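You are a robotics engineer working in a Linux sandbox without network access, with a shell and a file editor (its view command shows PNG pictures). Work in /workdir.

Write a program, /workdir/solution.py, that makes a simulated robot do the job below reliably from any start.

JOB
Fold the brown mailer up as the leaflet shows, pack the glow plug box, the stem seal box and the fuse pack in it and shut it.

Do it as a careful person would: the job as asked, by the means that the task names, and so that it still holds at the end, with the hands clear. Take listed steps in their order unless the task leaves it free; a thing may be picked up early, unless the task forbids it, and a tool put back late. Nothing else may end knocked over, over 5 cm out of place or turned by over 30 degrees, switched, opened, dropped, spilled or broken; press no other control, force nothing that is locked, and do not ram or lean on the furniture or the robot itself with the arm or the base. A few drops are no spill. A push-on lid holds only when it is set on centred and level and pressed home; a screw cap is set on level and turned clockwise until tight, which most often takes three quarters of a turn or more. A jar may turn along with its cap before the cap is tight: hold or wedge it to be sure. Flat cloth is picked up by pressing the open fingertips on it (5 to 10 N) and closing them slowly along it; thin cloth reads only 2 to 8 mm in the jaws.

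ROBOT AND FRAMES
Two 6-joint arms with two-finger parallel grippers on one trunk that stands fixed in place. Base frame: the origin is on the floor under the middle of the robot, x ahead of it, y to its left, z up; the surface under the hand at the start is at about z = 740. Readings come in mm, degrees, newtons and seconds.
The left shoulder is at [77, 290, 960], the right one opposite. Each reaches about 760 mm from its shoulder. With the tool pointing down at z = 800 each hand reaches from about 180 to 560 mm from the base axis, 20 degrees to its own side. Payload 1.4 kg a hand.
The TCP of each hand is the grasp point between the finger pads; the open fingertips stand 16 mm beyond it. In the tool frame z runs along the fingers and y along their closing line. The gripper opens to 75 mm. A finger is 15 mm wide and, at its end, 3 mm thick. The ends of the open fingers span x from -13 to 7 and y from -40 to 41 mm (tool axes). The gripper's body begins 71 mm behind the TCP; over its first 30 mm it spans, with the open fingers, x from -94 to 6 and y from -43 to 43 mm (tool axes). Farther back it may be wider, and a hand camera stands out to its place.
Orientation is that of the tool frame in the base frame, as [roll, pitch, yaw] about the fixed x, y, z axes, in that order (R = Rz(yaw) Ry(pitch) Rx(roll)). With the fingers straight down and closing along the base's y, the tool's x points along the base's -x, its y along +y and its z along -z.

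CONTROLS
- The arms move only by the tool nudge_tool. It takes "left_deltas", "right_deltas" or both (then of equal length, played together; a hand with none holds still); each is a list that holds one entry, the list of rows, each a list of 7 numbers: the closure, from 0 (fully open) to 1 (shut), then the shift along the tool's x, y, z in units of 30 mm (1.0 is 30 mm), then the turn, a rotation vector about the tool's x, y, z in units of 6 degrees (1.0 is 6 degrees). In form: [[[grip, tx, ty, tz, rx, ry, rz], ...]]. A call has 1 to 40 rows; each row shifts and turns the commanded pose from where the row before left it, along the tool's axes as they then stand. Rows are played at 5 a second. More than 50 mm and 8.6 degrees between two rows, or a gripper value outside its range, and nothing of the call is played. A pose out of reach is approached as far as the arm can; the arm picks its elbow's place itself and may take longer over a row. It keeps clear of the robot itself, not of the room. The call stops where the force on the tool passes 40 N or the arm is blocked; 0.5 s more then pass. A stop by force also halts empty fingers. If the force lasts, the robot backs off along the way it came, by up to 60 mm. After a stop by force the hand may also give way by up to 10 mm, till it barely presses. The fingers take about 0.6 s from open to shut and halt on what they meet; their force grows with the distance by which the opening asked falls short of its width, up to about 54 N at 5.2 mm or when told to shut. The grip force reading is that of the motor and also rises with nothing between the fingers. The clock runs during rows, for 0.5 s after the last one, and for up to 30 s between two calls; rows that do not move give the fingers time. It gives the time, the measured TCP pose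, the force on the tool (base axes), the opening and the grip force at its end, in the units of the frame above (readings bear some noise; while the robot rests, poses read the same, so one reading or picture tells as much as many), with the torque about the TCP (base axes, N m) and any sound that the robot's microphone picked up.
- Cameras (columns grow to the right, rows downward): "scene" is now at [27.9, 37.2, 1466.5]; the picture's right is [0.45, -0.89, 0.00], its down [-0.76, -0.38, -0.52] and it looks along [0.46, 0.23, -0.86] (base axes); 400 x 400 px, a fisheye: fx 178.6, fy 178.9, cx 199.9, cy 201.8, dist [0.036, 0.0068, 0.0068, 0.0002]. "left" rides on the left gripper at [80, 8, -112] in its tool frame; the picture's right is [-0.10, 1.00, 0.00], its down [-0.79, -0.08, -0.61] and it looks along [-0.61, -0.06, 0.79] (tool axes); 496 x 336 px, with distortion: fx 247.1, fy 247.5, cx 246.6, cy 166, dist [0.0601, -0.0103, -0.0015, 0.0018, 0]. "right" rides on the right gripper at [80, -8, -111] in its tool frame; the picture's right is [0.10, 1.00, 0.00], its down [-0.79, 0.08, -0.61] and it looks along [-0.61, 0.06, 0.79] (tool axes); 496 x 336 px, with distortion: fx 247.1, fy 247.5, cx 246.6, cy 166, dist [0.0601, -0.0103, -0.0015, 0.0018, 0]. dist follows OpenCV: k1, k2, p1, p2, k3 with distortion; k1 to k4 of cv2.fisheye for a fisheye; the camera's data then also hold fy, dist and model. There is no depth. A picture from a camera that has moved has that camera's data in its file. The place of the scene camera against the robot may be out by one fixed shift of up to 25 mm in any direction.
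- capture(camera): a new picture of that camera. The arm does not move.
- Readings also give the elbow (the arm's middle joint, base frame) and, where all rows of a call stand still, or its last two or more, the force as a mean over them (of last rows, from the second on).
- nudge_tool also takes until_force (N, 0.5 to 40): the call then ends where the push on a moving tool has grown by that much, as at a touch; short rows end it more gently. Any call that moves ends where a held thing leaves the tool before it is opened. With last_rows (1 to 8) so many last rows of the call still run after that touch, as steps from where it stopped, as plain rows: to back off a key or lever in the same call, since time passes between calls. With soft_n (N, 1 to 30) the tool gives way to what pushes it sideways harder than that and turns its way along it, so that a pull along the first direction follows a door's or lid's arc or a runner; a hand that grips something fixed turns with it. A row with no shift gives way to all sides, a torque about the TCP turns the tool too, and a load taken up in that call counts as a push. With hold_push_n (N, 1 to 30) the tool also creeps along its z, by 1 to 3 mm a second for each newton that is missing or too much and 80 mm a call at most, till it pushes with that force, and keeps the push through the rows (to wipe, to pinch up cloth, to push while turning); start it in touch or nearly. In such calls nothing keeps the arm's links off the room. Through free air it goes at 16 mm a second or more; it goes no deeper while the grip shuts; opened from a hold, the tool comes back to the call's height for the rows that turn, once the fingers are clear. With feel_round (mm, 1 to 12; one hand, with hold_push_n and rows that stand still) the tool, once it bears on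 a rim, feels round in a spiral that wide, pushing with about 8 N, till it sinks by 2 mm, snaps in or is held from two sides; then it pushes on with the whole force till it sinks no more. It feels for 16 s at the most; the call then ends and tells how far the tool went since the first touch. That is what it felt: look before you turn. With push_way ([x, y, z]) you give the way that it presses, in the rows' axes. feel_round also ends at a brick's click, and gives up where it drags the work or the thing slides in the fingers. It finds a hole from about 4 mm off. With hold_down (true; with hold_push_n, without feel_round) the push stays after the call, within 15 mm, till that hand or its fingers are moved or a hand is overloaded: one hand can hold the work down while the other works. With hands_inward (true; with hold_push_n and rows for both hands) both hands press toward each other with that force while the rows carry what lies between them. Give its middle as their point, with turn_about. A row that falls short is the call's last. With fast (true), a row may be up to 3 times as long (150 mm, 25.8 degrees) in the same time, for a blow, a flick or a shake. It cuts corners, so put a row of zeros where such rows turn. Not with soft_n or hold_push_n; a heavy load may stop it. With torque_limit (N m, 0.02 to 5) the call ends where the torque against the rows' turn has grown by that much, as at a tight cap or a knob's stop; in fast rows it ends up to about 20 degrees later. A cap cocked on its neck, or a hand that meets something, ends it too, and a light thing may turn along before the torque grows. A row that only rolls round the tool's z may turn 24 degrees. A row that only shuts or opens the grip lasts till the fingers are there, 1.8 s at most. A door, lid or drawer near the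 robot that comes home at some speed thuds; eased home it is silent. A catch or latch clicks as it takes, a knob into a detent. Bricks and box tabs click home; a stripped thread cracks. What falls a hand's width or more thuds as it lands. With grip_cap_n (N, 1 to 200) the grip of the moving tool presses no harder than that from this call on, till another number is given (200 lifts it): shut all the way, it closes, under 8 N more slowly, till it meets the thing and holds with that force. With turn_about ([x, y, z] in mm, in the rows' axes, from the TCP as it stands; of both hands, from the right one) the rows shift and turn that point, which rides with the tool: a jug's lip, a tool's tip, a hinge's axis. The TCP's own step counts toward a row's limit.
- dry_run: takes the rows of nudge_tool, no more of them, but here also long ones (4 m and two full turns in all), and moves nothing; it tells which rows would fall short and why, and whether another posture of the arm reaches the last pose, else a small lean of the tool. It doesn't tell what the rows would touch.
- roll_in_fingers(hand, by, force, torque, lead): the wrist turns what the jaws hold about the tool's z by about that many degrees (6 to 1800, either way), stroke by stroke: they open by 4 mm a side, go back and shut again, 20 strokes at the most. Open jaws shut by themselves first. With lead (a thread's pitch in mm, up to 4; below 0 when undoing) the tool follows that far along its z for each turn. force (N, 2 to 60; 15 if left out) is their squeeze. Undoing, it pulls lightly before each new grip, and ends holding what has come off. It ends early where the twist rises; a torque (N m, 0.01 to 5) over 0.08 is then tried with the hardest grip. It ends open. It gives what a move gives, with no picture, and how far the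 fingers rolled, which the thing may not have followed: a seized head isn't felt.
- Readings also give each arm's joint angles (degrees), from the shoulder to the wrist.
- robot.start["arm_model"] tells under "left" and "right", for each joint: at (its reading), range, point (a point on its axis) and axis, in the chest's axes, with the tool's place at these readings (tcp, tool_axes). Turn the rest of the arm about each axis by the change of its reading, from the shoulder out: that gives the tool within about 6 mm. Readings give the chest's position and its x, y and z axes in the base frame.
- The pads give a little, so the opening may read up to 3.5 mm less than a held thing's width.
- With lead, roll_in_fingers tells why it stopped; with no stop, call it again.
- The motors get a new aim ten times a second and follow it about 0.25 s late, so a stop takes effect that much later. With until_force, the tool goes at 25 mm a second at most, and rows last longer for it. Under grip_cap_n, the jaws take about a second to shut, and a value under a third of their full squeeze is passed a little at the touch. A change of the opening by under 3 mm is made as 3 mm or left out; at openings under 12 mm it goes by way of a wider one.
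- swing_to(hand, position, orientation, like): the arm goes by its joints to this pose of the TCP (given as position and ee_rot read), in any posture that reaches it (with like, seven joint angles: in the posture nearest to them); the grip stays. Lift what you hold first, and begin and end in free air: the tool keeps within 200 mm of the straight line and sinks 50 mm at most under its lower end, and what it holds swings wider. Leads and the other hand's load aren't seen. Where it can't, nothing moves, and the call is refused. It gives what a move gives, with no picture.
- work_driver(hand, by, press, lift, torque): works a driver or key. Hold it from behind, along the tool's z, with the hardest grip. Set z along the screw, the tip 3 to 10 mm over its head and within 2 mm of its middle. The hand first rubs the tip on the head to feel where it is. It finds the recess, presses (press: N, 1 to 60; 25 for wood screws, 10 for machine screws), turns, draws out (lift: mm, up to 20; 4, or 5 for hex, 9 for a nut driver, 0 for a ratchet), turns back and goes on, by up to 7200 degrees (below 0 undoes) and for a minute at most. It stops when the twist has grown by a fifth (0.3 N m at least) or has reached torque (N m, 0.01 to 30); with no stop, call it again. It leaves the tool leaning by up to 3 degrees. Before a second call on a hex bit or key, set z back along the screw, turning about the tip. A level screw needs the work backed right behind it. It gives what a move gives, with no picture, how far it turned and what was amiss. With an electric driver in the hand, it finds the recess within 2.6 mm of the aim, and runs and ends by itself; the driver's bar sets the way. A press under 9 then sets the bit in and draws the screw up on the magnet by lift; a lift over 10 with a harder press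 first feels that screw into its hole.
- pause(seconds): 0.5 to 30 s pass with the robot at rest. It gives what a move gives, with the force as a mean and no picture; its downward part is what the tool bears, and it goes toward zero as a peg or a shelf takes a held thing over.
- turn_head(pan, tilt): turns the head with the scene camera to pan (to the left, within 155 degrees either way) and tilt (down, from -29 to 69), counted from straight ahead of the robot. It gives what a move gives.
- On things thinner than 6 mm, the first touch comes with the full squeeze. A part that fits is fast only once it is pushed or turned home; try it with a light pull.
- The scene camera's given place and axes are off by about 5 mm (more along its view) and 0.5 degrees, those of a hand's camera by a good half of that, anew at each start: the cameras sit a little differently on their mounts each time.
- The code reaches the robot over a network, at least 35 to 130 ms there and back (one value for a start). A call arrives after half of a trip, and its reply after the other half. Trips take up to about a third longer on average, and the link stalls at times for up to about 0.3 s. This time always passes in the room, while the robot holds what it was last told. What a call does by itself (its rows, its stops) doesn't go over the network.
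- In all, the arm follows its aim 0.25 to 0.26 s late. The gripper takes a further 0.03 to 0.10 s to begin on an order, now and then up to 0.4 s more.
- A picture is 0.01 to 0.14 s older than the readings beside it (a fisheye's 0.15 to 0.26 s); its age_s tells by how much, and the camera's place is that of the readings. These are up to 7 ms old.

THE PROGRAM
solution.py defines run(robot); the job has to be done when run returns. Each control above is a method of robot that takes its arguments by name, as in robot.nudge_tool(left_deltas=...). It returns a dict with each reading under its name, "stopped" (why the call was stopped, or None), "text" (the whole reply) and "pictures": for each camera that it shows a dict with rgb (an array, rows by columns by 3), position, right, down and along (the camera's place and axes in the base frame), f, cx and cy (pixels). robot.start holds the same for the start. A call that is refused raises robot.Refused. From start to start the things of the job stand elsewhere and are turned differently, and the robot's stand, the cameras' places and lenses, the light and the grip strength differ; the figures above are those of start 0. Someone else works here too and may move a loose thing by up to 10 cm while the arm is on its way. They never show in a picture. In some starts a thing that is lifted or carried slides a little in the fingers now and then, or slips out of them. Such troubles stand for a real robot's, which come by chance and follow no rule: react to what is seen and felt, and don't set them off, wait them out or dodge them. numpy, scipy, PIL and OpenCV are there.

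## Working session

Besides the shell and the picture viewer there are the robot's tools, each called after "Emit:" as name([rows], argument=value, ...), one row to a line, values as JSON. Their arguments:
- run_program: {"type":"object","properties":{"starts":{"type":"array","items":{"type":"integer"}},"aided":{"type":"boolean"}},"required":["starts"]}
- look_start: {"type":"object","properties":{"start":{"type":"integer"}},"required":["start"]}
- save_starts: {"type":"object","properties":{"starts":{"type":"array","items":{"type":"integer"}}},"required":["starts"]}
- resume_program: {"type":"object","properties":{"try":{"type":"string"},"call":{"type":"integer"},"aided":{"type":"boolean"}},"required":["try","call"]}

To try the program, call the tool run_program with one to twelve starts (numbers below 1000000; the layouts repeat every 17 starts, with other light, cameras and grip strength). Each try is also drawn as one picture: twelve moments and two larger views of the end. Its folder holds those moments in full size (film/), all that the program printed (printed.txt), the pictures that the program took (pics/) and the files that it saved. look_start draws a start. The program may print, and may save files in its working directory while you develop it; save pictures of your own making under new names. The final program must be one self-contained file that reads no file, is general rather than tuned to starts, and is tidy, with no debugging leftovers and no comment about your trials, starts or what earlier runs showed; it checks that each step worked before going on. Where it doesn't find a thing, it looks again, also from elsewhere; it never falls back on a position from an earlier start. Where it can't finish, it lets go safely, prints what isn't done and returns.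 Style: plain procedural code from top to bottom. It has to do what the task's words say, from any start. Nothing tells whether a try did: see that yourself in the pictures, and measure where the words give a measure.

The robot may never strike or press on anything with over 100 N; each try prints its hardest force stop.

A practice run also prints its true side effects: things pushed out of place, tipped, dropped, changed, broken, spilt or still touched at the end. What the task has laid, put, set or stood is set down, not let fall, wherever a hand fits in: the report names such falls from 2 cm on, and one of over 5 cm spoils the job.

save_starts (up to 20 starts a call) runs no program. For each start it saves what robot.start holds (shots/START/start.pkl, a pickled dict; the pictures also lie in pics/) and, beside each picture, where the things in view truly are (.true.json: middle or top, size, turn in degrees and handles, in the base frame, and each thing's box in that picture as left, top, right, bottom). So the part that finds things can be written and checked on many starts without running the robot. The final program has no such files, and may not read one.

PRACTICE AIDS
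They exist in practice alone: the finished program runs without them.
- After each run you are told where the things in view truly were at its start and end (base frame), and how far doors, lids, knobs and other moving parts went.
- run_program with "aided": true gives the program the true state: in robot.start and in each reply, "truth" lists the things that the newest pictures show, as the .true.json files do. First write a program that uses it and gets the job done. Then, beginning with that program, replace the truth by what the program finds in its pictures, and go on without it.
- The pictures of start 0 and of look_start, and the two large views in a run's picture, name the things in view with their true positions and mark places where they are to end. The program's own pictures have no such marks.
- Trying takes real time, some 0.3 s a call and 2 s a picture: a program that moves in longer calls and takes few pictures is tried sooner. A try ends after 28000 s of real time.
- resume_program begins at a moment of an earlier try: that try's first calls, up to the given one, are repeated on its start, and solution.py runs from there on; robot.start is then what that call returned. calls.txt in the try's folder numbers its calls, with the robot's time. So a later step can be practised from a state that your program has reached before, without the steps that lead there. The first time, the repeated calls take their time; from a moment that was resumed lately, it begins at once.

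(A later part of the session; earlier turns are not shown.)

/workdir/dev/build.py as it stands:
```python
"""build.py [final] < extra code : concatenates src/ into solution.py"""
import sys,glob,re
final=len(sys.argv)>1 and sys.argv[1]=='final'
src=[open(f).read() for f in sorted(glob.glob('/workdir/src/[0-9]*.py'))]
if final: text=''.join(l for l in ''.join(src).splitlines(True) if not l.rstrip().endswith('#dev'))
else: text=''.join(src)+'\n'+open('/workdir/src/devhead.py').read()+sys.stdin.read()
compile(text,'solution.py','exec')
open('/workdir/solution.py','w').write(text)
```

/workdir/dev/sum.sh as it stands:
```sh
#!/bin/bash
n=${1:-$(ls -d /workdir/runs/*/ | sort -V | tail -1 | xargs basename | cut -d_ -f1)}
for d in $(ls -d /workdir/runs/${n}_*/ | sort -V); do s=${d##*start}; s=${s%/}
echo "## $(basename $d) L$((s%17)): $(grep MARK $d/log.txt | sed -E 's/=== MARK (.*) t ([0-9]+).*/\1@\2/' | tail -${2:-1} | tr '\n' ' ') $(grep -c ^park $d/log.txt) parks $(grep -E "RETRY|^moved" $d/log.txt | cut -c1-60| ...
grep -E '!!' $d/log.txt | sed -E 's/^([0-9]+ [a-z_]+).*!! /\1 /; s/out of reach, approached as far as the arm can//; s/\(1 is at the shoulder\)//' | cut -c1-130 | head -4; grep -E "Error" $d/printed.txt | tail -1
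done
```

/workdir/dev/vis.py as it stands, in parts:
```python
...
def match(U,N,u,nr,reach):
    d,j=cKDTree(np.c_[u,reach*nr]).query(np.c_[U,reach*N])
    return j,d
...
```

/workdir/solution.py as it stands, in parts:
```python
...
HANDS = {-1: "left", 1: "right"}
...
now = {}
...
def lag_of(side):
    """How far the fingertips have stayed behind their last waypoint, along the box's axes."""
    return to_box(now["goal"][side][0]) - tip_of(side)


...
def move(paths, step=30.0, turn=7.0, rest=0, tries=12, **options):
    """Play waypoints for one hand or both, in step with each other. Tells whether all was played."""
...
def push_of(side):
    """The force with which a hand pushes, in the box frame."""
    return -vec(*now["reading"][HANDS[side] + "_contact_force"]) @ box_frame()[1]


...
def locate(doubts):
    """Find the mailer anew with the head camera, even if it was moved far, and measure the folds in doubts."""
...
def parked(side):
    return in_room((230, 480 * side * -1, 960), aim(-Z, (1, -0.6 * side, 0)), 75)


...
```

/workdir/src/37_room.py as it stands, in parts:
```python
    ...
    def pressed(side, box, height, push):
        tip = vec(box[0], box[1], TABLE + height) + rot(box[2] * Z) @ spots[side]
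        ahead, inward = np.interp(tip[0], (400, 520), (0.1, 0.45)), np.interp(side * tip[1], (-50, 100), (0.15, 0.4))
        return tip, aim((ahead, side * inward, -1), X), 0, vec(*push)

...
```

```bash
cd /workdir; dev/sum.sh 076; for d in runs/076_*; do grep "MARK shut" $d/log.txt | cut -c1-220; done; grep -n -B6 -A6 '!!.*force\|!! stopped' runs/076_start340006/log.txt | cut -c1-260 | head -60
```

```text
## 076_start306001 L1: shut@1338  4 parks 
813 roll_side stopped in row 9 (right hand): LEFT
822 straddle_s stopped in row 6 (right hand): LEFT
824 move stopped in row 5 (right hand): LEFT
927 straddle_s stopped in row 6 (left hand): LEFT
## 076_start323002 L2: shut@1250  3 parks 
744 straddle_s stopped in row 8 (right hand): LEFT
853 roll_side stopped in row 8 (left hand): LEFT
858 straddle_s stopped in row 6 (left hand): LEFT
## 076_start340006 L6: shut@1312  3 parks moved [ 356.  -20. -113.] [ 364.  -44. -103.] 
240 drag_strok stopped in row 4 (right hand): the force on the tool passed its limit at 40 N (the readings are from after the stop
786 straddle_s stopped in row 6 (right hand): LEFT
901 roll_side stopped in row 8 (left hand): LEFT
## 076_start357008 L8: shut@1276  3 parks 
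751 roll_side stopped in row 8 (right hand): LEFT
760 straddle_s stopped in row 6 (right hand): LEFT
762 move stopped in row 4 (right hand): LEFT
## 076_start374013 L13: shut@1231  2 parks moved [ 356.  -40. -103.] [ 360.  -56. -107.] 
720 roll_side stopped in row 9 (right hand): LEFT
728 straddle_s stopped in row 6 (right hand): LEFT
730 move stopped in row 5 (right hand): LEFT
844 straddle_s stopped in row 6 (left hand): LEFT
## 076_start391014 L14: shut@1316  3 parks RETRY place [426.3  10.3 -93.7] 
764 roll_side stopped in row 8 (right hand): LEFT
773 straddle_s stopped in row 6 (right hand): LEFT
890 roll_side stopped in row 9 (left hand): LEFT
## 076_start408015 L15: shut@1396  2 parks 
706 roll_side stopped in row 6 (right hand): LEFT
715 straddle_s stopped in row 6 (right hand): LEFT
717 move stopped in row 5 (right hand): LEFT
763 pinch_unde stopped in row 4 (right hand): LEFT
## 076_start425016 L16: shut@1166  1 parks RETRY pack 
647 roll_side stopped in row 8 (right hand): LEFT
764 straddle_s stopped in row 6 (left hand): LEFT
1134 tuck_in stopped in row 3 (right hand): LEFT
## 076_start442004 L4: shut@1309  1 parks moved [456. -80.   7.] [468. -84.  15.] moved [436. -40. -13.] [448. -48.  -5.] moved [416. -40. -33.] [432. -40. -23.] 
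706 roll_side stopped in row 9 (right hand): LEFT
714 straddle_s stopped in row 6 (right hand): LEFT
837 straddle_s stopped in row 4 (left hand): LEFT
839 move stopped in row 6 (left hand): LEFT
## 076_start459007 L7: shut@1312  2 parks 
766 roll_side stopped in row 8 (right hand): LEFT
775 straddle_s stopped in row 8 (right hand): LEFT
884 straddle_s stopped in row 6 (left hand): LEFT
886 move stopped in row 5 (left hand): LEFT
## 076_start476009 L9: shut@1530  2 parks moved [436.   0.  -3.] [456.   0.   9.] moved [436.   0. -23.] [448.   4.  -9.] moved [416.   0. -33.] [432.   0. -23.] moved [376.   0. -53.] [396.  -4. -43.] moved [356.   0. -93.] [360.  -8. -85.] RETRY place [426.7  10.5 -92.8] RETRY place [426.9  13.  -92.7] RETRY place [426.4  13.5 -92.9] 
865 roll_side stopped in row 8 (right hand): LEFT
873 straddle_s stopped in row 8 (right hand): LEFT
1017 roll_side stopped in row 8 (left hand): LEFT
1022 straddle_s stopped in row 6 (left hand): LEFT
## 076_start493011 L11: shut@1369  3 parks 
805 roll_side stopped in row 8 (right hand): LEFT
814 straddle_s stopped in row 8 (right hand): LEFT
937 roll_side stopped in row 9 (left hand): LEFT
=== MARK shut t 1338.9 (422,11,-92) F=89 Lbe=90 Lfe=90 Li=91 Lo=90 Lt=88 B=91 Lw=92 lid=92 Rfe=90 Ro=90 Rbe=90 Rw=92 tuck=88 Ri=88 Rt=91 own [421.  12. -94.]
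=== MARK shut t 1250.5 (418,16,-92) Lbe=90 Lfe=90 Li=88 Lo=90 Lt=91 Ri=88 B=91 F=89 Lw=92 lid=92 Rfe=90 Ro=90 Rbe=90 tuck=88 Rw=92 Rt=91 own [420.  16. -94.]
=== MARK shut t 1312.1 (421,14,-94) F=89 Rbe=90 Rfe=90 Ri=89 Ro=90 Rt=91 B=91 Lbe=90 Lfe=90 Li=88 Lw=92 Lo=90 Lt=91 lid=92 tuck=88 Rw=92 own [420.  13. -95.]
=== MARK shut t 1276.1 (427,17,-91) Lfe=90 Li=88 Lo=90 Lt=92 Ri=90 Rt=90 B=91 F=89 Lbe=90 Lw=92 lid=92 Rfe=90 Ro=90 tuck=88 Rbe=90 Rw=92 own [425.  15. -93.]
=== MARK shut t 1231.4 (417,11,-92) B=91 Rbe=90 Rfe=90 Ri=90 Rw=93 Ro=90 Rt=89 F=89 Lbe=90 Lfe=90 Li=88 Lo=90 Lt=92 Lw=93 lid=92 tuck=88 own [416.  11. -95.]
=== MARK shut t 1316.1 (423,17,-91) F=89 Lfe=90 Li=90 Lo=90 Lt=90 B=91 Lbe=90 Rbe=90 Rfe=90 Ro=90 Rt=88 Lw=92 lid=92 tuck=88 Ri=91 Rw=93 own [423.  13. -94.]
=== MARK shut t 1396.8 (420,11,-90) Lbe=90 Lfe=90 Li=89 Lo=90 Lt=91 B=91 F=89 Lw=92 lid=92 Rbe=90 Ro=90 Rw=92 tuck=88 Rt=91 Rfe=90 Ri=89 own [419.  10. -92.]
=== MARK shut t 1166.8 (421,9,-92) F=89 Lfe=90 Li=88 Lo=90 Lt=92 Ri=88 B=91 Lbe=90 Lw=92 lid=92 Rfe=90 Ro=90 Rbe=90 tuck=88 Rt=91 Rw=92 own [423.  10. -94.]
=== MARK shut t 1309.0 (421,18,-93) Lbe=90 Lfe=90 Li=90 Lo=90 Lt=90 B=91 Lw=92 lid=92 Rbe=90 Rw=92 tuck=88 Ri=89 Ro=90 Rfe=90 Rt=90 F=89 own [419.  17. -95.]
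=== MARK shut t 1312.7 (421,7,-92) F=89 Lbe=90 Lfe=90 Li=88 Lo=90 Lt=91 B=91 Rbe=90 Rfe=90 Ro=90 Rt=91 Lw=92 lid=92 Rw=92 tuck=88 Ri=89 own [421.   6. -94.]
=== MARK shut t 1530.5 (426,11,-91) Lfe=90 Li=87 lid=92 Rw=92 tuck=88 B=91 Lbe=90 Lw=92 Lo=90 Lt=92 Rbe=90 Ro=90 Rt=90 Rfe=90 Ri=90 F=89 own [422.  13. -94.]
=== MARK shut t 1369.1 (419,11,-92) Rfe=90 Ri=90 Ro=90 Rt=89 B=91 F=89 Lbe=90 Lfe=90 Li=88 Lo=90 Lt=91 Lw=92 lid=92 Rbe=90 Rw=94 tuck=88 own [420.  10. -94.]
73-232 drag_strok l[-155.    0.    1.] e[-7. -4. -2.] F[ 3.  2. -9.] o0 r[100.  38.   1.] e[ 2. -2. -2.] F[ 0.  0. -2.] o0  
74-233 drag_strok l[-155.    0.    1.] e[-7. -4. -2.] F[ 2.  3. -9.] o0 r[100.  38.   1.] e[ 3. -2. -0.] F[ 0.  4. -6.] o0  
75-235 drag_strok l[-170.   18.    0.] e[-3. -4. -1.] F[-1.  5. -9.] o0 r[86. 31. -2.] e[ 4.  0. -1.] F[-6.  1. -6.] o0  box(367,-110,-86)
76-236 drag_strok l[-183.   36.    0.] e[ 0. -2. -1.] F[-2.  5. -9.] o0 r[75. 27. -2.] e[12.  6. -0.] F[ -9.  -5. -12.] o0  box(372,-99,-90)
77-237 drag_strok l[-199.   55.    0.] e[ 1.  0. -1.] F[-2.  5. -8.] o0 r[64. 23. -2.] e[18. 11. -0.] F[-10.  -6. -11.] o0  box(376,-87,-93)
78-239 drag_strok l[-211.   67.   -0.] e[ 2. -3.  0.] F[-4.  6. -9.] o0 r[55. 19. -2.] e[29. 16. -0.] F[-13.  -7. -15.] o0  box(376,-78,-96)
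79:240 drag_strok l[-229.   77.    1.] e[-3. -8.  2.] F[ 1.  1. -5.] o0 r[34.  7. -0.] e[29. 14.  1.] F[-1.  3. -2.] o0  box(366,-55,-101) !! stopped in row 4 (right hand): the force on the tool passed its limit at 40 N (the readings are from after the stop); 
80-245 drag_strok l[-610.  -59.  220.] e[ 1. -1.  0.] F[-3.  2.  1.] o74 r[ 344. -167.  219.] e[ 2.  7. -1.] F[3. 2. 2.] o75  box(362,-47,-103)
81-moved [ 356.  -20. -113.] [ 364.  -44. -103.]
82-measured [ 358.7  -45.7 -102.8] {}
83-248 drag_strok l[-136.   -7.   15.] e[-2. -3.  2.] F[-1.  1. -1.] o0 r[112.  47.  13.] e[ 4. -5.  0.] F[-0.  0. -2.] o0  
84-250 drag_strok l[-138.   -9.    1.] e[-4. -6. -2.] F[-1.  0. -5.] o0 r[112.  51.   1.] e[ 4. -1. -2.] F[ 1.  1. -8.] o0  
85-251 drag_strok l[-138.  -10.    0.] e[-4. -6. -2.] F[  1.   3. -10.] o0 r[112.  51.   1.] e[ 4. -1. -2.] F[ -2.   3. -11.] o0  
--
229-774 roll_side r[ 90. -11.  93.] e[-1. -3.  2.] F[-2.  2. -2.] o62  Rfe=90 Ri=14 Ro=90 Rt=27
230-777 roll_side r[78. -8. 69.] e[-3. -0.  3.] F[-2.  2. -1.] o59  Lbe=100 Lfe=91 Ri=13 Rt=68
231-779 roll_side r[86. -5. 41.] e[-3.  3.  4.] F[-4.  3. -6.] o30  box(382,3,-89) Lbe=101 Lfe=92 Rbe=91 Rfe=91 Ri=45 Rt=100
232-=== MARK rolled t 780.4 (382,3,-89) F=89 Rbe=91 Rfe=91 Ri=45 Ro=90 Rt=99 B=90 Lbe=101 Lfe=92 own [380.   1. -89.]
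233-782 lock_right l[-74.  -6.  70.] e[ 1. -7. -4.] F[  1.   0. -14.] o63  B=91 F=91 Lbe=99 Rfe=90 Ri=46
234-784 straddle_s r[84. -6. 15.] e[-1.  2.  3.] F[ 0.  0. -4.] o39  lid=0 Ri=56 Rt=98
235:786 straddle_s r[92. -5. 15.] e[-5.  3.  3.] F[-1.  2. -3.] o20  box(383,3,-89) Lbe=100 Ri=95 Rt=75 !! stopped in row 6 (right hand): LEFT
236-788 move l[-74.  -5.  70.] e[ 1. -6. -3.] F[  2.   0. -15.] o63 r[95. -4. 15.] e[-2.  4.  3.] F[ 1. -1. -9.] o16  box(383,4,-89) F=90 Lbe=101 Lfe=90 Ri=104 Rt=70
237-790 straddle_s r[98. -4. 15.] e[-2.  4.  3.] F[ 1.  0. -5.] o8  box(383,5,-89) F=91 Lbe=102 Lfe=92 Rbe=90 Ri=112 Rt=68
238-791 straddle_s r[99. -7. 14.] e[-1.  1.  2.] F[-1.  2. -2.] o22  Ri=108 Rt=70
239-793 straddle_s r[100.  13.  28.] e[ 0. -5. -3.] F[ 1. -3.  2.] o22  box(383,4,-89)
240-795 straddle_s r[98. 14. 20.] e[-2. -2.  1.] F[-1.  0. -2.] o15  Lbe=101 Lfe=91 Rt=69
241-796 lock_right l[-72.  -4.  71.] e[ 1. -5. -3.] F[  1.   2. -12.] o68  B=89 F=88 Lbe=102 Lfe=92
--
280-869 raise_side l[-207.   -8.   67.] e[-1. -0. -2.] F[-1.  3. -1.] o0  box(416,7,-93) Lbe=89 Lfe=88 Li=1 Lo=38 Lt=1
281-870 raise_side l[-259.   -5.   67.] e[-2.  3. -2.] F[-2.  2. -1.] o0  
282-flat 0.0
283-890 roll_side l[-223.  -14.   26.] e[ 2. -6. -2.] F[ 3. -2.  2.] o0  F=90
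284-896 roll_side l[-90. -11.  90.] e[ 1. -3. -1.] F[ 2.  2. -3.] o62  Lbe=90 Lfe=90 Li=14 Lo=90 Lt=28
285-898 roll_side l[-77.  -7.  66.] e[4. 1. 1.] F[ 3.  3. -0.] o59  box(417,6,-93) Li=13 Lt=70
286:901 roll_side l[-85.  -3.  41.] e[5. 5. 4.] F[ 1.  0. -3.] o30  box(417,4,-94) Li=45 Lt=100 !! stopped in row 8 (left hand): LEFT
287-902 move r[ 60. -63.  54.] e[ 2. -0.  0.] F[-2.  0. -3.] o3 l[-84.  -3.  40.] e[5. 5. 3.] F[ 1.  1. -4.] o30  
288-904 straddle_s l[-81.  -6.  14.] e[4. 2. 2.] F[ 0. -0. -4.] o39  Li=55 Lt=99
289-906 straddle_s l[-94.  -5.  14.] e[3. 3. 2.] F[-2. -0. -4.] o15  box(417,3,-94) Li=104 Lt=70
290-908 straddle_s l[-96.  -6.  14.] e[4. 2. 2.] F[-1. -2. -4.] o8  Li=108 Lt=72
291-909 straddle_s l[-99.  -8.  13.] e[ 1. -0.  1.] F[ 3.  3. -1.] o22  Li=100 Lt=79
292-912 straddle_s l[-100.   13.   28.] e[-0. -5. -3.] F[-3. -3.  2.] o22  Li=99 Lt=80
```

```bash
cd /workdir; cat src/30_steps.py; sed -n 60,80p runs/076_start340006/log.txt | cut -c1-200
```

```text
# ---------------------------------------------------------------- getting ready

WORKPLACE = vec(356, 0, -103)


def in_room(tip, tool, opening):
    """A waypoint given in the robot's base frame."""
    return vec(*tip), tool, opening, np.zeros(3)


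def parked(side):
    return in_room((230, 480 * side * -1, 960), aim(-Z, (1, -0.6 * side, 0)), 75)


def turn_head(pan=0, tilt=60):
    now["reading"] = now["robot"].turn_head(pan=pan, tilt=tilt)


def look_around():
    """Views of the table, one after the other: from the head, from the head turned aside, from the hands."""
    yield take_view(0)
    for pan, tilt in [(0, 66), (30, 56), (-30, 56)]:
        turn_head(pan, tilt)
        view = take_view(0)
        turn_head()
        yield view
    for side in HANDS:
        for tip, lean in [((350, -side * 380, 930), -0.12), ((480, -side * 340, 940), 0.15)]:
            travel({side: in_room(tip, aim((lean, 0, -1), X), 75)})
            view = take_view(side)
            travel({side: parked(side)})
            yield view


def search(find, what):
    for view in look_around():
        found = find(view)
        if found is not None:
            return found
    raise GiveUp(f"the {what} is not to be seen")


def begin(robot):
    now.update(robot=robot, reading=robot.start, arm_model=robot.start["arm_model"],
               chest=vec(*robot.start["chest position"]), calibration=FIRST_GUESS, doubt=FIRST_DOUBT,
               box=WORKPLACE.copy(), folds={}, goal={}, command={}, clicks=0)
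    for side in HANDS:
        take_stock(side)


def survey_views(side):
    """Pictures of the blank from one hand in many postures."""
    views, flip = [], vec(1, -side, 1)
    for tip, pointing, slant in [
        ((330, 220, 120), (0, 0, -1), (1, -0.8, 0)),
        ((480, 190, 80), (0, 0, -1), (0, -1, 0)),
        ((540, 150, 130), (0.4, -0.6, -0.6), (-0.3, -1, 0)),
        ((430, 170, 100), (0, -0.7, -0.7), (1, 0, 0)),
        ((330, 130, 100), (0.3, -0.7, -0.6), (1, 0.3, 0)),
        ((300, 100, 70), (0, 0, -1), (1, 0, 0)),
        ((350, 20, 90), (0, -0.2, -1), (0.3, -1, 0)),
        ((430, 20, 70), (0.4, -0.1, -1), (1, 0, 0)),
    ]:
        move({side: in_room(flip * tip + TABLE * Z, aim(flip * pointing, flip * slant), 75)}, step=40, rest=2)
        views.append(take_view(side))
    move({side: parked(side)}, step=45)
    return views


def survey():
    """Calibrate arms and cameras on the flat blank, which has to lie still meanwhile."""
    for _ in range(3):
        views = [locate({})]
        first = now["box"].copy()
        for side in HANDS:
            views += survey_views(side)
        locate({})
        if np.abs(now["box"] - first).max() < 3 and calibrate(views):
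            return
        note("RETRY survey")  #dev
        now["box"] = search(find_blank, "flat mailer")
    raise GiveUp("the flat mailer could not be measured")
199 pick_up l[-316.  204.   13.] e[-0. -2. -4.] F[-1. -0.  4.] o42  
held 41.8 0.12245752139835986
200 set_down l[-316.  204.   41.] e[-1. -2. -4.] F[ 0. -0.  3.] o42  
202 set_down l[-356.  200.   42.] e[ 0. -5. -3.] F[-0. -2.  3.] o42  
203 set_down l[-397.  198.   41.] e[ 0. -6. -4.] F[-1. -0.  2.] o42  
205 set_down l[-437.  197.   41.] e[ 1. -6. -4.] F[-0. -2.  3.] o42  
207 set_down l[-477.  196.   41.] e[ 2. -6. -4.] F[ 0. -1.  4.] o42  
208 set_down l[-478.  197.   19.] e[ 1. -5.  1.] F[-1. -0. -1.] o42  
set [-478.2  198.9    1.1] 41.8 {'name': 'glow plug box', 'centre': [504.0, 379.0, 749.0], 'size': [115.0, 42.0, 17.0], 'yaw': 179.0, 'tilt': 0, 'foot_top_z': [740.0, 757.0]}
221 set_down l[-479.  201.    1.] e[ 0. -1.  2.] F[ 0. -1. -1.] o52  
223 set_down l[-480.  207.  113.] e[-1.  4. -0.] F[-1. -0.  2.] o52  
measured [ 361.  -119.7  -83.1] {}
231 drag_strok l[-152.    3.   14.] e[-4. -2.  1.] F[ 0. -0. -0.] o0 r[98. 34. 16.] e[ 0. -5.  3.] F[-1.  1. -1.] o0  
232 drag_strok l[-155.    0.    1.] e[-7. -4. -2.] F[ 3.  2. -9.] o0 r[100.  38.   1.] e[ 2. -2. -2.] F[ 0.  0. -2.] o0  
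233 drag_strok l[-155.    0.    1.] e[-7. -4. -2.] F[ 2.  3. -9.] o0 r[100.  38.   1.] e[ 3. -2. -0.] F[ 0.  4. -6.] o0  
235 drag_strok l[-170.   18.    0.] e[-3. -4. -1.] F[-1.  5. -9.] o0 r[86. 31. -2.] e[ 4.  0. -1.] F[-6.  1. -6.] o0  box(367,-110,-86)
236 drag_strok l[-183.   36.    0.] e[ 0. -2. -1.] F[-2.  5. -9.] o0 r[75. 27. -2.] e[12.  6. -0.] F[ -9.  -5. -12.] o0  box(372,-99,-90)
237 drag_strok l[-199.   55.    0.] e[ 1.  0. -1.] F[-2.  5. -8.] o0 r[64. 23. -2.] e[18. 11. -0.] F[-10.  -6. -11.] o0  box(376,-87,-93)
239 drag_strok l[-211.   67.   -0.] e[ 2. -3.  0.] F[-4.  6. -9.] o0 r[55. 19. -2.] e[29. 16. -0.] F[-13.  -7. -15.] o0  box(376,-78,-96)
240 drag_strok l[-229.   77.    1.] e[-3. -8.  2.] F[ 1.  1. -5.] o0 r[34.  7. -0.] e[29. 14.  1.] F[-1.  3. -2.] o0  box(366,-55,-101) !! stopped in row 4 (right hand): the force on the tool passed i
245 drag_strok l[-610.  -59.  220.] e[ 1. -1.  0.] F[-3.  2.  1.] o74 r[ 344. -167.  219.] e[ 2.  7. -1.] F[3. 2. 2.] o75  box(362,-47,-103)
```

```bash
cd /workdir && cat src/37_room.py; grep -h "drag_strok" runs/07[246]*/log.txt | python3 -c "
import sys,re,numpy as np
L=[]
for l in sys.stdin:
    for m in re.finditer(r'([lr])\[([^\]]*)\] e\[([^\]]*)\] F\[([^\]]*)\] o0',l):
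        e=np.array(m[3].split(),float);F=np.array(m[4].split(),float);L.append((np.hypot(*e[:2]),np.linalg.norm(F)))
L=np.array(L);print(len(L),np.percentile(L,[50,90,99,99.8,100],axis=0))
"
```

```text
# ---------------------------------------------------------------- making room and placing the blank

# The strips of the table over which the mailer and the hands pass low: least x, greatest x, half width.
BUSY = [(230, 560, 280), (340, 430, 375), (230, 700, 185)]


def bare_table(view, cartons):
    """The cells of the table on which nothing stands but the blank and the cartons."""
    warm, purple, light = (on_table(view, channel) for channel in colours(view["picture"]))
    blank = footprint(BLANK, now["box"])
    known = grown(blank, 20) | grown(np.any([carton_cells(*carton) for carton in cartons.items()], 0), 32)
    ring = grown(known, 30) & ~known & (GROUND[..., 0] > 300)
    tint = np.hypot(warm - np.median(warm[ring]), purple - np.median(purple[ring]))
    slope = np.hypot(*np.gradient(cv2.GaussianBlur(np.log(light + 1), (0, 0), 1)))
    smooth = grown(grown(known | (slope < 0.035) & (tint < 0.06), -40), 40)
    patches = cv2.connectedComponents(np.uint8(smooth))[1]
    return patches == np.median(patches[blank])


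def plan_route(bare):
    """Places and turns that lead the blank to the workplace, clear of what stands on the table."""
    x, y = GROUND[..., 0], GROUND[..., 1]
    blocked = ~bare & ((x > 330) | (np.abs(y) > 400)) | (x < 150)
    coarse, turns = np.s_[84:140:5, 100:251:5], WORKPLACE[2] + np.arange(0, 360, 10)
    places = GROUND[coarse][..., :2]
    aside = np.linalg.norm(places - WORKPLACE[:2], axis=-1)
    tolls = np.dstack([1 + aside / 300 + 3000 * share_under(blocked, BLANK, turn, 20)[coarse] for turn in turns])
    costs = np.full(tolls.shape, np.inf)
    costs[(*np.unravel_index(aside.argmin(), aside.shape), 0)] = 0
    for _ in range(80):
        costs = np.minimum(costs, minimum_filter(costs, 3, mode=["nearest", "nearest", "wrap"]) + tolls)

    def cost(cell):
        inside = 0 <= cell[0] < costs.shape[0] and 0 <= cell[1] < costs.shape[1]
        return costs[cell[0], cell[1], cell[2] % len(turns)] if inside else np.inf

    cell = np.int32(np.round(np.r_[np.clip((now["box"][:2] - places[0, 0]) / 20, 0, vec(*aside.shape) - 1),
                                   (now["box"][2] - turns[0]) / 10]))
    cells = [cell]
    while cost(cells[-1]) > 0:
        cells.append(min((cells[-1] + way - 1 for way in np.ndindex(3, 3, 3)), key=cost))
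    route = np.array(cells) * (20, 20, 10) + (*places[0, 0], turns[0])
    whole_turns = route[-1, 2] - WORKPLACE[2]
    now["box"][2] -= whole_turns
    return route - whole_turns * Z


def free_spots(name, side, cartons, forbidden):
    """Places on a hand's side where a carton has room round it for the fingers, the handiest first."""
    length, width = CARTONS[name][:2]
    others = np.any([carton_cells(*carton) for carton in cartons.items() if carton[0] != name], 0)
    spots = []
    for turn in (0, -30, 30, -60, 60, 90):
        free = share_under(forbidden, [oblong(length, width)], turn, 12) < 0.002
        free &= share_under(others, [oblong(length + 50, 150)], turn) < 0.002
        free &= (-side * GROUND[..., 1] > 0) & (np.abs(GROUND[..., 1]) < 480) & (GROUND[..., 0] > 280)
        spots += [vec(x, y, turn) for x, y, _ in GROUND[::5, ::5][free[::5, ::5]]]
    return sorted(spots, key=lambda spot: np.hypot(spot[0] - 470, 1.5 * (abs(spot[1]) - 380)) + abs(spot[2]))


def park(name, cartons, forbidden):
    """Carry a carton to a free spot from which it can be packed. Tells whether there was such a spot."""
    place, side = cartons[name], hand_for(cartons[name])
    rooms = {(tilt, lean): grip_room(side, handier_way(side, place, (tilt, lean)), (tilt, lean))
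             for tilt in (-12, 0, 15, 30, 45, 55) for lean in (0, -6, 6, -11, 11)}
    grips = sorted((grip for grip in rooms if rooms[grip] > 3),
                   key=lambda grip: abs(grip[1]) / 2 + abs(grip[0] - 25) / 15 - min(rooms[grip], 16))
    spots = free_spots(name, side, cartons, forbidden)[:150]
    for margin, grip in [(margin, grip) for margin in (10, 3) for grip in grips[:3]]:
        for spot in spots:
            nearby = [spot + margin * vec(*off) for off in [(2, -side, 0.8), (-1.5, 0, -0.8)]]
            if grip_room(side, spot, grip) > margin and all(
                    grip_room(side, near, (BERTHS[name][2], 0)) > margin for near in nearby):
                note("park", name, place, spot, grip, round(rooms[grip]))  #dev
                if pick_up(side, name, handier_way(side, place, grip), grip):
                    set_down(side, name, spot, grip, 0, turning_way(side, spot, grip, 45))
                travel({side: parked(side)})
                return True
    return False


def make_room(names):
    """Move the cartons that lie in the way or awkward to reach. Returns the blank's route to the workplace."""
    for _ in range(9):
        cartons = {name: where_is(name) for name in names}
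        bare = bare_table(locate({}), cartons)
        route = plan_route(bare)
        busy = grown(np.any([footprint(BLANK, place) for place in [now["box"], *route]], 0), 12)
        for nearest, farthest, half_width in BUSY:
            busy |= (GROUND[..., 0] > nearest) & (GROUND[..., 0] < farthest) & (np.abs(GROUND[..., 1]) < half_width)
        DEV["plan"] = cartons, bare, route, busy  #dev
        for name, place in sorted(cartons.items(), key=lambda carton: -abs(carton[1][1])):
            in_the_way = (busy & carton_cells(name, place)).sum() > 3
            if (in_the_way or hard_to_pack(name, place)) and park(name, cartons, busy | ~bare):
                break
        else:
            return route
    raise GiveUp("the cartons could not be moved out of the way")


def drag_spots(middle):
    """For each hand a point in the box frame at which to press on the mailer."""
    if now["folds"]:
        return {side: vec(side * 215, 0, 3) for side in HANDS}
    cells, spots = GROUND[grown(footprint(BLANK, middle), -24)], {}
    for side in HANDS:
        nearest = cells[np.linalg.norm((cells[:, :2] - (385, 0.7 * middle[1] - side * 125)) * (1, 2), axis=1).argmin()]
        spots[side] = vec(*(nearest - middle)[:2], 3) @ rot(middle[2] * Z)
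    return spots


def drag_stroke(target):
    """Press a fingertip of each hand on the mailer and slide it to another place and turn."""
    first = now["box"].copy()
    spots = drag_spots((first + target) / 2)

    def pressed(side, box, height, push):
        tip = vec(box[0], box[1], TABLE + height) + rot(box[2] * Z) @ spots[side]
        ahead, inward = np.interp(tip[0], (400, 520), (0.1, 0.45)), np.interp(side * tip[1], (-50, 100), (0.15, 0.4))
        return tip, aim((ahead, side * inward, -1), X), 0, vec(*push)

    move({side: [pressed(side, first, 60, (0, 0, 0)), pressed(side, first, 10, (0, 0, 0))] for side in HANDS}, step=40)
    stations, heights = [first, first, *np.linspace(first, target, 6)], {side: 0.0 for side in HANDS}
    for a, b in zip(stations, stations[1:]):
        ways = {side: pressed(side, b, 0, Z)[0] - pressed(side, a, 0, Z)[0] for side in HANDS}
        move({side: pressed(side, b, heights[side], 5 * way / (np.linalg.norm(way) + 0.1) - 10 * Z)
              for side, way in ways.items()}, step=8, rest=1)
        for side in HANDS:
            heights[side] -= np.clip((12 + push_of(side)[2]) / 5, -3, 3)
    move({side: [pressed(side, target, 0, (0, 0, -3)), pressed(side, target, 60, (0, 0, 0)), parked(side)]
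          for side in HANDS}, step=40, rest=2)
    now["box"] = target.copy()
    locate({})


def slide_mailer(route):
    """Drag the mailer along places and turns, stroke by stroke, till it is at the last of them."""
    def strokes_to(place):
        miss = place - now["box"]
        return max(np.hypot(*miss[:2]) / 115, abs(miss[2]) / 33, 1e-6)

    for _ in range(16):
        miss = route[-1] - now["box"]
        if np.hypot(*miss[:2]) < 12 and abs(miss[2]) < 3:
            return
        while len(route) > 1 and strokes_to(route[1]) <= max(1, strokes_to(route[0])):
            route = route[1:]
        drag_stroke(now["box"] + (route[0] - now["box"]) / max(1, strokes_to(route[0])))
    raise GiveUp("the mailer could not be slid to where the hands can fold it")


def lay_blank_ready():
    """Find the blank, clear the cartons out of its way and slide it to where both hands can work on it."""
    turn_head()
    move({side: parked(side) for side in HANDS}, step=45, rest=2)
    now["box"] = search(find_blank, "flat mailer")
    survey()
    slide_mailer(make_room(CARTONS))
    survey()
2944 [[ 5.09901951 12.24744871]
 [ 8.48528137 15.29705854]
 [13.34166406 17.566155  ]
 [17.2305049  19.47134836]
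 [33.12099032 23.79075451]]
```

```bash
cd /workdir && grep -n "RETRY pack" -B12 -A3 runs/076_start425016/log.txt | cut -c1-200; grep -n "def keep_in_place" -A32 src/*.py | cut -d- -f3-; cat src/70_lid.py
```

```text
271-794 seat_tabs l[-96.  22.  14.] e[4. 6. 9.] F[  1.   6. -22.] o15  
272-795 pinch_unde l[-97.  23.  14.] e[3. 7. 9.] F[  4.   5. -22.] o9  box(422,1,-94) Li=90
273-797 pinch_unde l[-95.  24.  14.] e[5. 8. 9.] F[  1.   6. -21.] o15  Li=88 Lt=92
274-798 seat_tabs l[-100.   17.   21.] e[-0.  1. -2.] F[-0. -0.  2.] o30  box(421,9,-94)
275-800 seat_tabs l[-98. -25.  84.] e[ 2.  2. -1.] F[-1. -3.  2.] o30  
276-measured [420.4   6.5 -93.8] {'back': 88}
277-=== MARK sides t 805.9 (421,9,-94) F=90 Lfe=90 Li=88 Lo=90 Lt=92 Ri=88 B=89 Lbe=90 Rfe=90 Ro=90 Rbe=90 Rt=91 own [420.   6. -94.]
278-measured [420.8   6.9 -94. ] {}
279-811 pick_up r[447. -31.  77.] e[ 1. -2.  2.] F[ 1. -0. -2.] o75  
280-carton stem seal box [ 379.4 -386.8  -11.5] 0.2 0.84 [380.0, -371.0, 748.0] -170.0
281-813 pick_up r[394. -11.  16.] e[-2. -1.  1.] F[ -0.   5. -11.] o75  
282-815 pick_up r[396.  -6.  85.] e[0. 4. 0.] F[ 0. -0.  3.] o75  
283:RETRY pack
284-measured [421.1   8.1 -94.1] {}
285-822 pick_up r[386. -39.  77.] e[ 1. -2.  1.] F[ 2. -0. -2.] o75  
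286-carton stem seal box [ 379.4 -365.     8.5] 0.72 0.99 [386.0, -367.0, 748.0] -170.0
src/50_sides.py:290:def keep_in_place():
    """Slide the folded mailer back to its place if it has been shifted."""
    locate({})
    miss = now["box"] - FAR_PLACE
    if np.hypot(*miss[:2]) > 12 or abs(miss[2]) > 3:
        note("RETRY place", now["box"])  #dev
        look_closely({})
        travel({-1: parked(-1)})
        hold_front(1, FAR_PLACE, 58, 22)
        release_front(1)
        locate({})


# ---------------------------------------------------------------- wings, tuck flap and lid

def edge_tool(side, panel):
    """Tool axes that shut across the lid or the tuck flap and reach it from one side and from its free end."""
    axes = panel_frames(now["folds"])[panel][0]
    return aim(axes @ (-side * cos(34), -sin(34), 0), axes @ -Y)


def edge_grip(side, panel, across, opening, clear=0.0):
    """A waypoint with the fingers astride the lid or the tuck flap, so far from its middle line."""
    tool = edge_tool(side, panel)
    point = on_panel(panel, (side * across, 214 if panel == "lid" else 294, 2), now["folds"])
    return pose(point - clear * tool[:, 2], tool, opening)


def pinch_edge(side, panel, across):
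    """Pinch the lid, from over a flat wing, or the tuck flap. Tells whether the card is in the fingers."""
    travel({side: edge_grip(side, panel, 185, 66, 20)})
    move({side: [edge_grip(side, panel, 120, 66, 15), edge_grip(side, panel, across, 66)]}, step=15, rest=1)
    set_jaws(side, 0, 4)
    return has_card(side)


def leave_edge(side, panel, opening):
    set_jaws(side, opening)
    move({side: [edge_grip(side, panel, 120, opening, 15), edge_grip(side, panel, 185, opening, 20)]}, step=15)


def hold_lid(side, panel, across):
    """Hold the upright lid, and with it the mailer, by its own edge or by the tuck flap's."""
    for _ in range(3):
        if pinch_edge(side, panel, across):
            now["folds"]["lid"] = 7
            move({side: edge_grip(side, panel, across, 0)}, step=5, rest=1)
            return
        note("RETRY lid")  #dev
        leave_edge(side, panel, 66)
        measure([take_view(0), view_from_side(side)], {"lid": 3}, (8, 8, 3))
    raise GiveUp("the lid could not be held")


def wing_pusher(side, angle):
    """A waypoint with the front finger against the outside of a wing that stands at this angle."""
    axes, shift = panel_frames({**now["folds"], ("wing", side): angle})["wing", side]
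    tool = rot(-side * np.interp(angle, (0, 100), (9, 0)) * Z) @ edge_tool(side, "lid")
    force = np.interp(angle, (-20, 10, 90, 130), (0, 4, 4, 2))
    return finger(axes @ (side * 134, 214, -3) + shift, -Y, tool, 70, force * axes[:, 2])


def fold_wing(side):
    """Sweep a wing round and pinch it flat for a moment only, after which it springs back to square."""
    for _ in range(3):
        start = wing_pusher(side, -36)
        travel({side: beside(start, (side * 90, 0, 40))})
        move({side: start}, step=20)
        move({side: [wing_pusher(side, angle) for angle in np.linspace(-10, 130, 10)]}, step=6, rest=1)
        move({side: [edge_grip(side, "lid", 63, opening) for opening in (60, 46, 32, 20)]})
        set_jaws(side, 0)
        folded = 4 < opening_of(side) < 10
        leave_edge(side, "lid", 60)
        if folded:
            now["folds"]["wing", side] = 92
            return
        note("RETRY wing")  #dev
    raise GiveUp("a wing of the lid could not be folded")


def crease_tuck_flap(side):
    """Bend the pinched tuck flap forward and let it go, so that it stays half bent."""
    def bent(*stations):
        path = []
        for now["folds"]["lid"], now["folds"]["tuck"] in stations:
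            path.append(edge_grip(side, "tuck", 50, 0)[:3] + (-3 * Z,))
        return path

    move({side: bent(*np.linspace((7, 0), (2, 86), 8))}, step=8, turn=5)
    wait(5)
    move({side: bent(*np.linspace((2, 86), (4, 48), 4))}, step=8, turn=5)
    leave_edge(side, "tuck", 30)
    withdraw(side, (side * 30, 0, 0))
    now["folds"].update(lid=2, tuck=49)


def fold_lid_flaps():
    """Fold both wings and the tuck flap, each hand in turn holding the lid for the other."""
    now["folds"].update(back=90, lid=0)
    keep_in_place()
    look_closely({"lid": 3})
    now["folds"]["lid"] += 2
    hold_lid(1, "lid", 77)
    fold_wing(-1)
    hold_lid(-1, "tuck", 50)
    leave_edge(1, "lid", 50)
    fold_wing(1)
    withdraw(1, (30, 0, 0))
    crease_tuck_flap(-1)


def lid_cup(lid, tuck, inward=0.0, down=0.0, clear=0.0):
    """A waypoint with one of the right fingertips on the tuck flap and the other on the lid, or over it."""
    folds = {**now["folds"], "lid": lid, "tuck": tuck}
    front = on_panel("tuck", (5, np.interp(lid, (60, 73), (294, 285)), -1), folds)
    rear = on_panel("lid", (5, 232, -1), folds)
    span = rear - front
    forward = max(10, np.degrees(np.arctan2(span[2], span[1])))
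    tool = aim((-0.5, sin(forward), -cos(forward)), -X)
    return finger(front - (2.5 + clear) * tool[:, 2], -Y, tool, np.linalg.norm(span), (0, inward, -down))


def lid_presser(lid):
    """A waypoint with the rear one of the right fingertips on top of the lid, near its front edge."""
    point = on_panel("lid", (5, 236, -3), {**now["folds"], "lid": lid})
    return finger(point, Y, aim((-0.5, sin(15), -cos(15)), -X), 42, -2.5 * Z)


def back_stop(push=0.0, clear=0.0):
    """A waypoint with the left hand's shut fingers against the outside of the back wall."""
    return pose((0, 68 + clear, 42), aim((cos(12), -sin(12), -1), X), 0, -push * Y)


def tuck_in():
    """Bring the lid down and steer the tuck flap inside the front wall, while the left hand backs the mailer.

    Tells whether both hands could keep to their ways; if they can't, the lid is brought no lower.
    """
    lid, tuck = now["folds"]["lid"], now["folds"]["tuck"]
    above = lid_cup(lid, tuck, clear=40)
    travel({1: beside(above, (110, 0, 10))})
    move({1: [above, lid_cup(lid, tuck, clear=20)]}, step=15, rest=1)
    move({1: beside(lid_cup(lid, tuck, clear=4), lag_of(1) * (1, 1, 0))}, step=8, rest=1)
    move({1: [lid_cup(*station) for station in np.linspace((lid, tuck), (46, 63), 7)[1:]]}, step=6, rest=1)
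    travel({-1: beside(back_stop(), (-170, 0, 25))})
    move({-1: [beside(back_stop(clear=18), (-120, 0, 10)), back_stop(clear=18), back_stop(clear=3)]}, step=15, rest=1)
    stations = [*np.linspace((46, 66, 0.5, 0), (47, 117, 3, 0), 7),
                *np.linspace((52, 117, 2.5, 2), (72, 107, 1.5, 3), 5)]
    while stations and max(np.abs(lag_of(side)).max() for side in HANDS) < 11:
        station = stations.pop(0)
        move({1: lid_cup(*station), -1: back_stop(station[2])}, step=4, rest=1)
    move({1: now["goal"][1] if stations else lid_presser(82), -1: back_stop(clear=15)}, step=4, turn=5)
    move({-1: [shifted(-1, (-120, 0, 10)), shifted(-1, (-170, -15, 25))]}, step=15)
    travel({-1: parked(-1)})
    return not stations


def leave_lid():
    move({1: shifted(1, 30 * Z, 50)}, step=5, rest=2)
    move({1: [shifted(1, (0, -30, 60)), shifted(1, (130, -30, 80))]}, step=20)


def press_lid():
    """Press the lid home. Tells whether it is seen to stay shut."""
    move({1: [lid_presser(86), lid_presser(90)]}, step=4, rest=1)
    bear_down(1, 12, 18)
    set_jaws(1, 42)
    leave_lid()
    now["folds"].update(lid=90, tuck=90)
    view = view_from_above(1, 0)
    note("open", [round(sticks_out(view, {"lid": lid, "tuck": 56}), 2) for lid in (25, 54)])  #dev
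    return max(sticks_out(view, {"lid": lid, "tuck": 56}) for lid in (25, 54)) < 0.3


def shut_lid():
    for _ in range(4):
        if not tuck_in():
            leave_lid()
            travel({1: parked(1)})
            now["folds"].update(lid=22, tuck=55)
        elif press_lid():
            return
        else:
            now["folds"].update(lid=52, tuck=52)
        note("RETRY shut")  #dev
        look_closely({"lid": 10, "tuck": 6})
        travel({-1: parked(-1)})
    raise GiveUp("the lid does not stay shut")
```

```bash
cd /workdir && grep -H "^carton" runs/07*/log.txt | python3 -c "
import sys,re,numpy as np
R=[]
for l in sys.stdin:
    m=re.match(r'runs/(\S+)/log.txt:carton (.*?) \[([^\]]*)\] (\S+) (\S+) \[([^\]]*)\] (\S+)',l)
    if not m: continue
    p=np.array(m[3].split(),float);t=np.array(m[6].split(','),float)
    R.append((float(m[4]),float(m[5]),round(np.hypot(*(p[:2]-t[:2]))),round((p[2]-float(m[7])+90)%180-90),m[2],m[1]))
R.sort();print(len(R));[print(r) for r in R[:14]]
print(sorted(R,key=lambda r:-r[2])[:5])
"; grep -n "def fit_carton" -A40 src/25_cartons.py
```

```text
243
(-0.02, 0.97, 34, -4, 'fuse pack', '071_start1755')
(0.03, 0.58, 27, 6, 'fuse pack', '071_start1754')
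(0.2, 0.84, 16, -22, 'stem seal box', '076_start425016')
(0.29, 0.97, 7, 2, 'fuse pack', '074_start221004')
(0.33, 1.0, 7, 0, 'stem seal box', '076_start493011')
(0.34, 0.98, 0, 2, 'fuse pack', '076_start442004')
(0.36, 0.97, 5, 2, 'fuse pack', '070_start1755')
(0.36, 0.97, 5, 2, 'fuse pack', '071_start1755')
(0.49, 0.99, 6, 0, 'fuse pack', '074_start119010')
(0.5, 1.0, 9, 0, 'stem seal box', '074_start204012')
(0.54, 0.99, 8, 0, 'stem seal box', '072_start1763')
(0.55, 0.99, 8, 1, 'fuse pack', '070_start1761')
(0.58, 1.0, 9, 2, 'stem seal box', '074_start153012')
(0.59, 0.99, 4, 0, 'stem seal box', '076_start391014')
[(-0.02, 0.97, 34, -4, 'fuse pack', '071_start1755'), (0.03, 0.58, 27, 6, 'fuse pack', '071_start1754'), (0.2, 0.84, 16, -22, 'stem seal box', '076_start425016'), (0.67, 1.0, 10, 0, 'stem seal box', '070_start1756'), (0.72, 0.99, 10, 1, 'stem seal box', '076_start374013')]
36:def fit_carton(view, name, guess, turns):
37-    """The place near a guess where a carton's outline covers most of its colour and least of the table.
38-
39-    Returns the place, the share of the outline that this explains, and the share of the colour that it covers.
40-    """
41-    picture, camera = view["picture"], true_camera(view, now["calibration"])
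42-    own, grey, light = carton_colour(picture, name)
43-    corners = project(picture, camera, carton_corners(name, guess))
44-    size = np.ptp(corners, axis=0).max()
45-    left, top = np.int32(np.maximum(corners.mean(0) - size, 0))
46-    right, bottom = np.int32(np.maximum(corners.mean(0) + size, 0))
47-    window = np.s_[top:bottom + 1, left:right + 1]
48-    if own[window].sum() < 10 or not grey[window].any():
49-        return guess, 0.0, 0.0
50-    shade = light[window] / np.median(light[window][grey[window]])
51-    evidence = own[window] - (1 - own[window]) * np.interp(shade, (0.3, 0.5, 1.15, 1.4), (0, 1, 1, 0))
52-    zoom = 160 / size
53-    evidence, own = (cv2.resize(np.float32(image), None, fx=zoom, fy=zoom) for image in (evidence, own[window]))
54-
55-    def covered(place):
56-        pixels = (project(picture, camera, carton_corners(name, place)) - (left, top) + 0.5) * zoom - 0.5
57-        outline = cv2.convexHull(np.int32(np.clip(pixels, -999, 999) * 16))
58-        return cv2.fillConvexPoly(np.zeros(own.shape, np.uint8), outline, 1, shift=4)
59-
60-    def gain(place):
61-        return cv2.sumElems(evidence * covered(place))[0]
62-
63-    best = max((guess + vec(0, 0, turn) for turn in turns), key=gain)
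64-    best = climb(gain, best, (12, 8, 8, 4, 4, 2, 2, 1, 1, 0.5))
65-    inside = covered(best)
66-    return best, gain(best) / max(1, inside.sum()), np.sum(own * inside) / own.sum()
67-
68-
69-def find_carton(view, name):
70-    """A carton's place from the patches of its colour within reach on the table; None if none fits."""
71-    own = on_table(view, carton_colour(view["picture"], name)[0], 12)
72-    patches = cv2.morphologyEx(np.uint8(own > 0.5), cv2.MORPH_CLOSE, np.ones((5, 5)))
73-    count, labels = cv2.connectedComponents(patches)
74-    best = (0.3, None)
75-    for label in range(1, count):
76-        spots = GROUND[labels == label]
```

```bash
cd /workdir && python3 - <<'E'
p='src/37_room.py';s=open(p).read()
old=s[s.index("    stations, heights = [first, first,"):s.index("def slide_mailer")]
new='''    stations, heights = [first, first, *np.linspace(first, target, 6)], {side: 0.0 for side in HANDS}
    for last, reached in zip(stations, stations[1:]):
        ways = {side: pressed(side, reached, 0, Z)[0] - pressed(side, last, 0, Z)[0] for side in HANDS}
        move({side: pressed(side, reached, heights[side], 5 * way / (np.linalg.norm(way) + 0.1) - 10 * Z)
              for side, way in ways.items()}, step=8, rest=1)
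        if max(np.hypot(*lag_of(side)[:2]) for side in HANDS) > 18:
            break
        for side in HANDS:
            heights[side] -= np.clip((12 + push_of(side)[2]) / 5, -3, 3)
    move({side: [pressed(side, reached, 0, (0, 0, -3)), pressed(side, reached, 60, (0, 0, 0)), parked(side)]
          for side in HANDS}, step=40, rest=2)
    now["box"] = reached.copy()
    locate({})


'''
s=s.replace(old,new)
s=s.replace('"""Press a fingertip of each hand on the mailer and slide it to another place and turn."""','"""Press a fingertip of each hand on the mailer and slide it to another place and turn, or till a finger sticks."""')
open(p,'w').write(s)
E
python3 dev/build.py final && python3 dev/lint.py | grep -v shadows; diff solution.py bak/final_073.py; cp solution.py bak/final_077.py; cp -r src bak/src_077; awk 'length>120' solution.py | wc -l; grep -n "#dev\|note(\|DEV\|truth" solution.py
```

```text
unused top {'_'}
lines 1822 long []
1066c1066
<     """Press a fingertip of each hand on the mailer and slide it to another place and turn, or till a finger sticks."""
---
>     """Press a fingertip of each hand on the mailer and slide it to another place and turn."""
1077,1079c1077,1079
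<     for last, reached in zip(stations, stations[1:]):
<         ways = {side: pressed(side, reached, 0, Z)[0] - pressed(side, last, 0, Z)[0] for side in HANDS}
<         move({side: pressed(side, reached, heights[side], 5 * way / (np.linalg.norm(way) + 0.1) - 10 * Z)
---
>     for a, b in zip(stations, stations[1:]):
>         ways = {side: pressed(side, b, 0, Z)[0] - pressed(side, a, 0, Z)[0] for side in HANDS}
>         move({side: pressed(side, b, heights[side], 5 * way / (np.linalg.norm(way) + 0.1) - 10 * Z)
1081,1082d1080
<         if max(np.hypot(*lag_of(side)[:2]) for side in HANDS) > 18:
<             break
1085c1083
<     move({side: [pressed(side, reached, 0, (0, 0, -3)), pressed(side, reached, 60, (0, 0, 0)), parked(side)]
---
>     move({side: [pressed(side, target, 0, (0, 0, -3)), pressed(side, target, 60, (0, 0, 0)), parked(side)]
1087c1085
<     now["box"] = reached.copy()
---
>     now["box"] = target.copy()
1229c1227
<         travel({-1: pose(tip + vec(-75, -22, 15), tool, 40)})
---
>         travel({-1: pose(tip + vec(-90, 0, 40), tool, 40)})
1246c1244
<     first, middle, last = now["box"].copy(), vec(366, -4, -85), vec(400, 0, -86)
---
>     first, middle, last = now["box"].copy(), vec(370, 0, -87), vec(400, 0, -86)
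0
```

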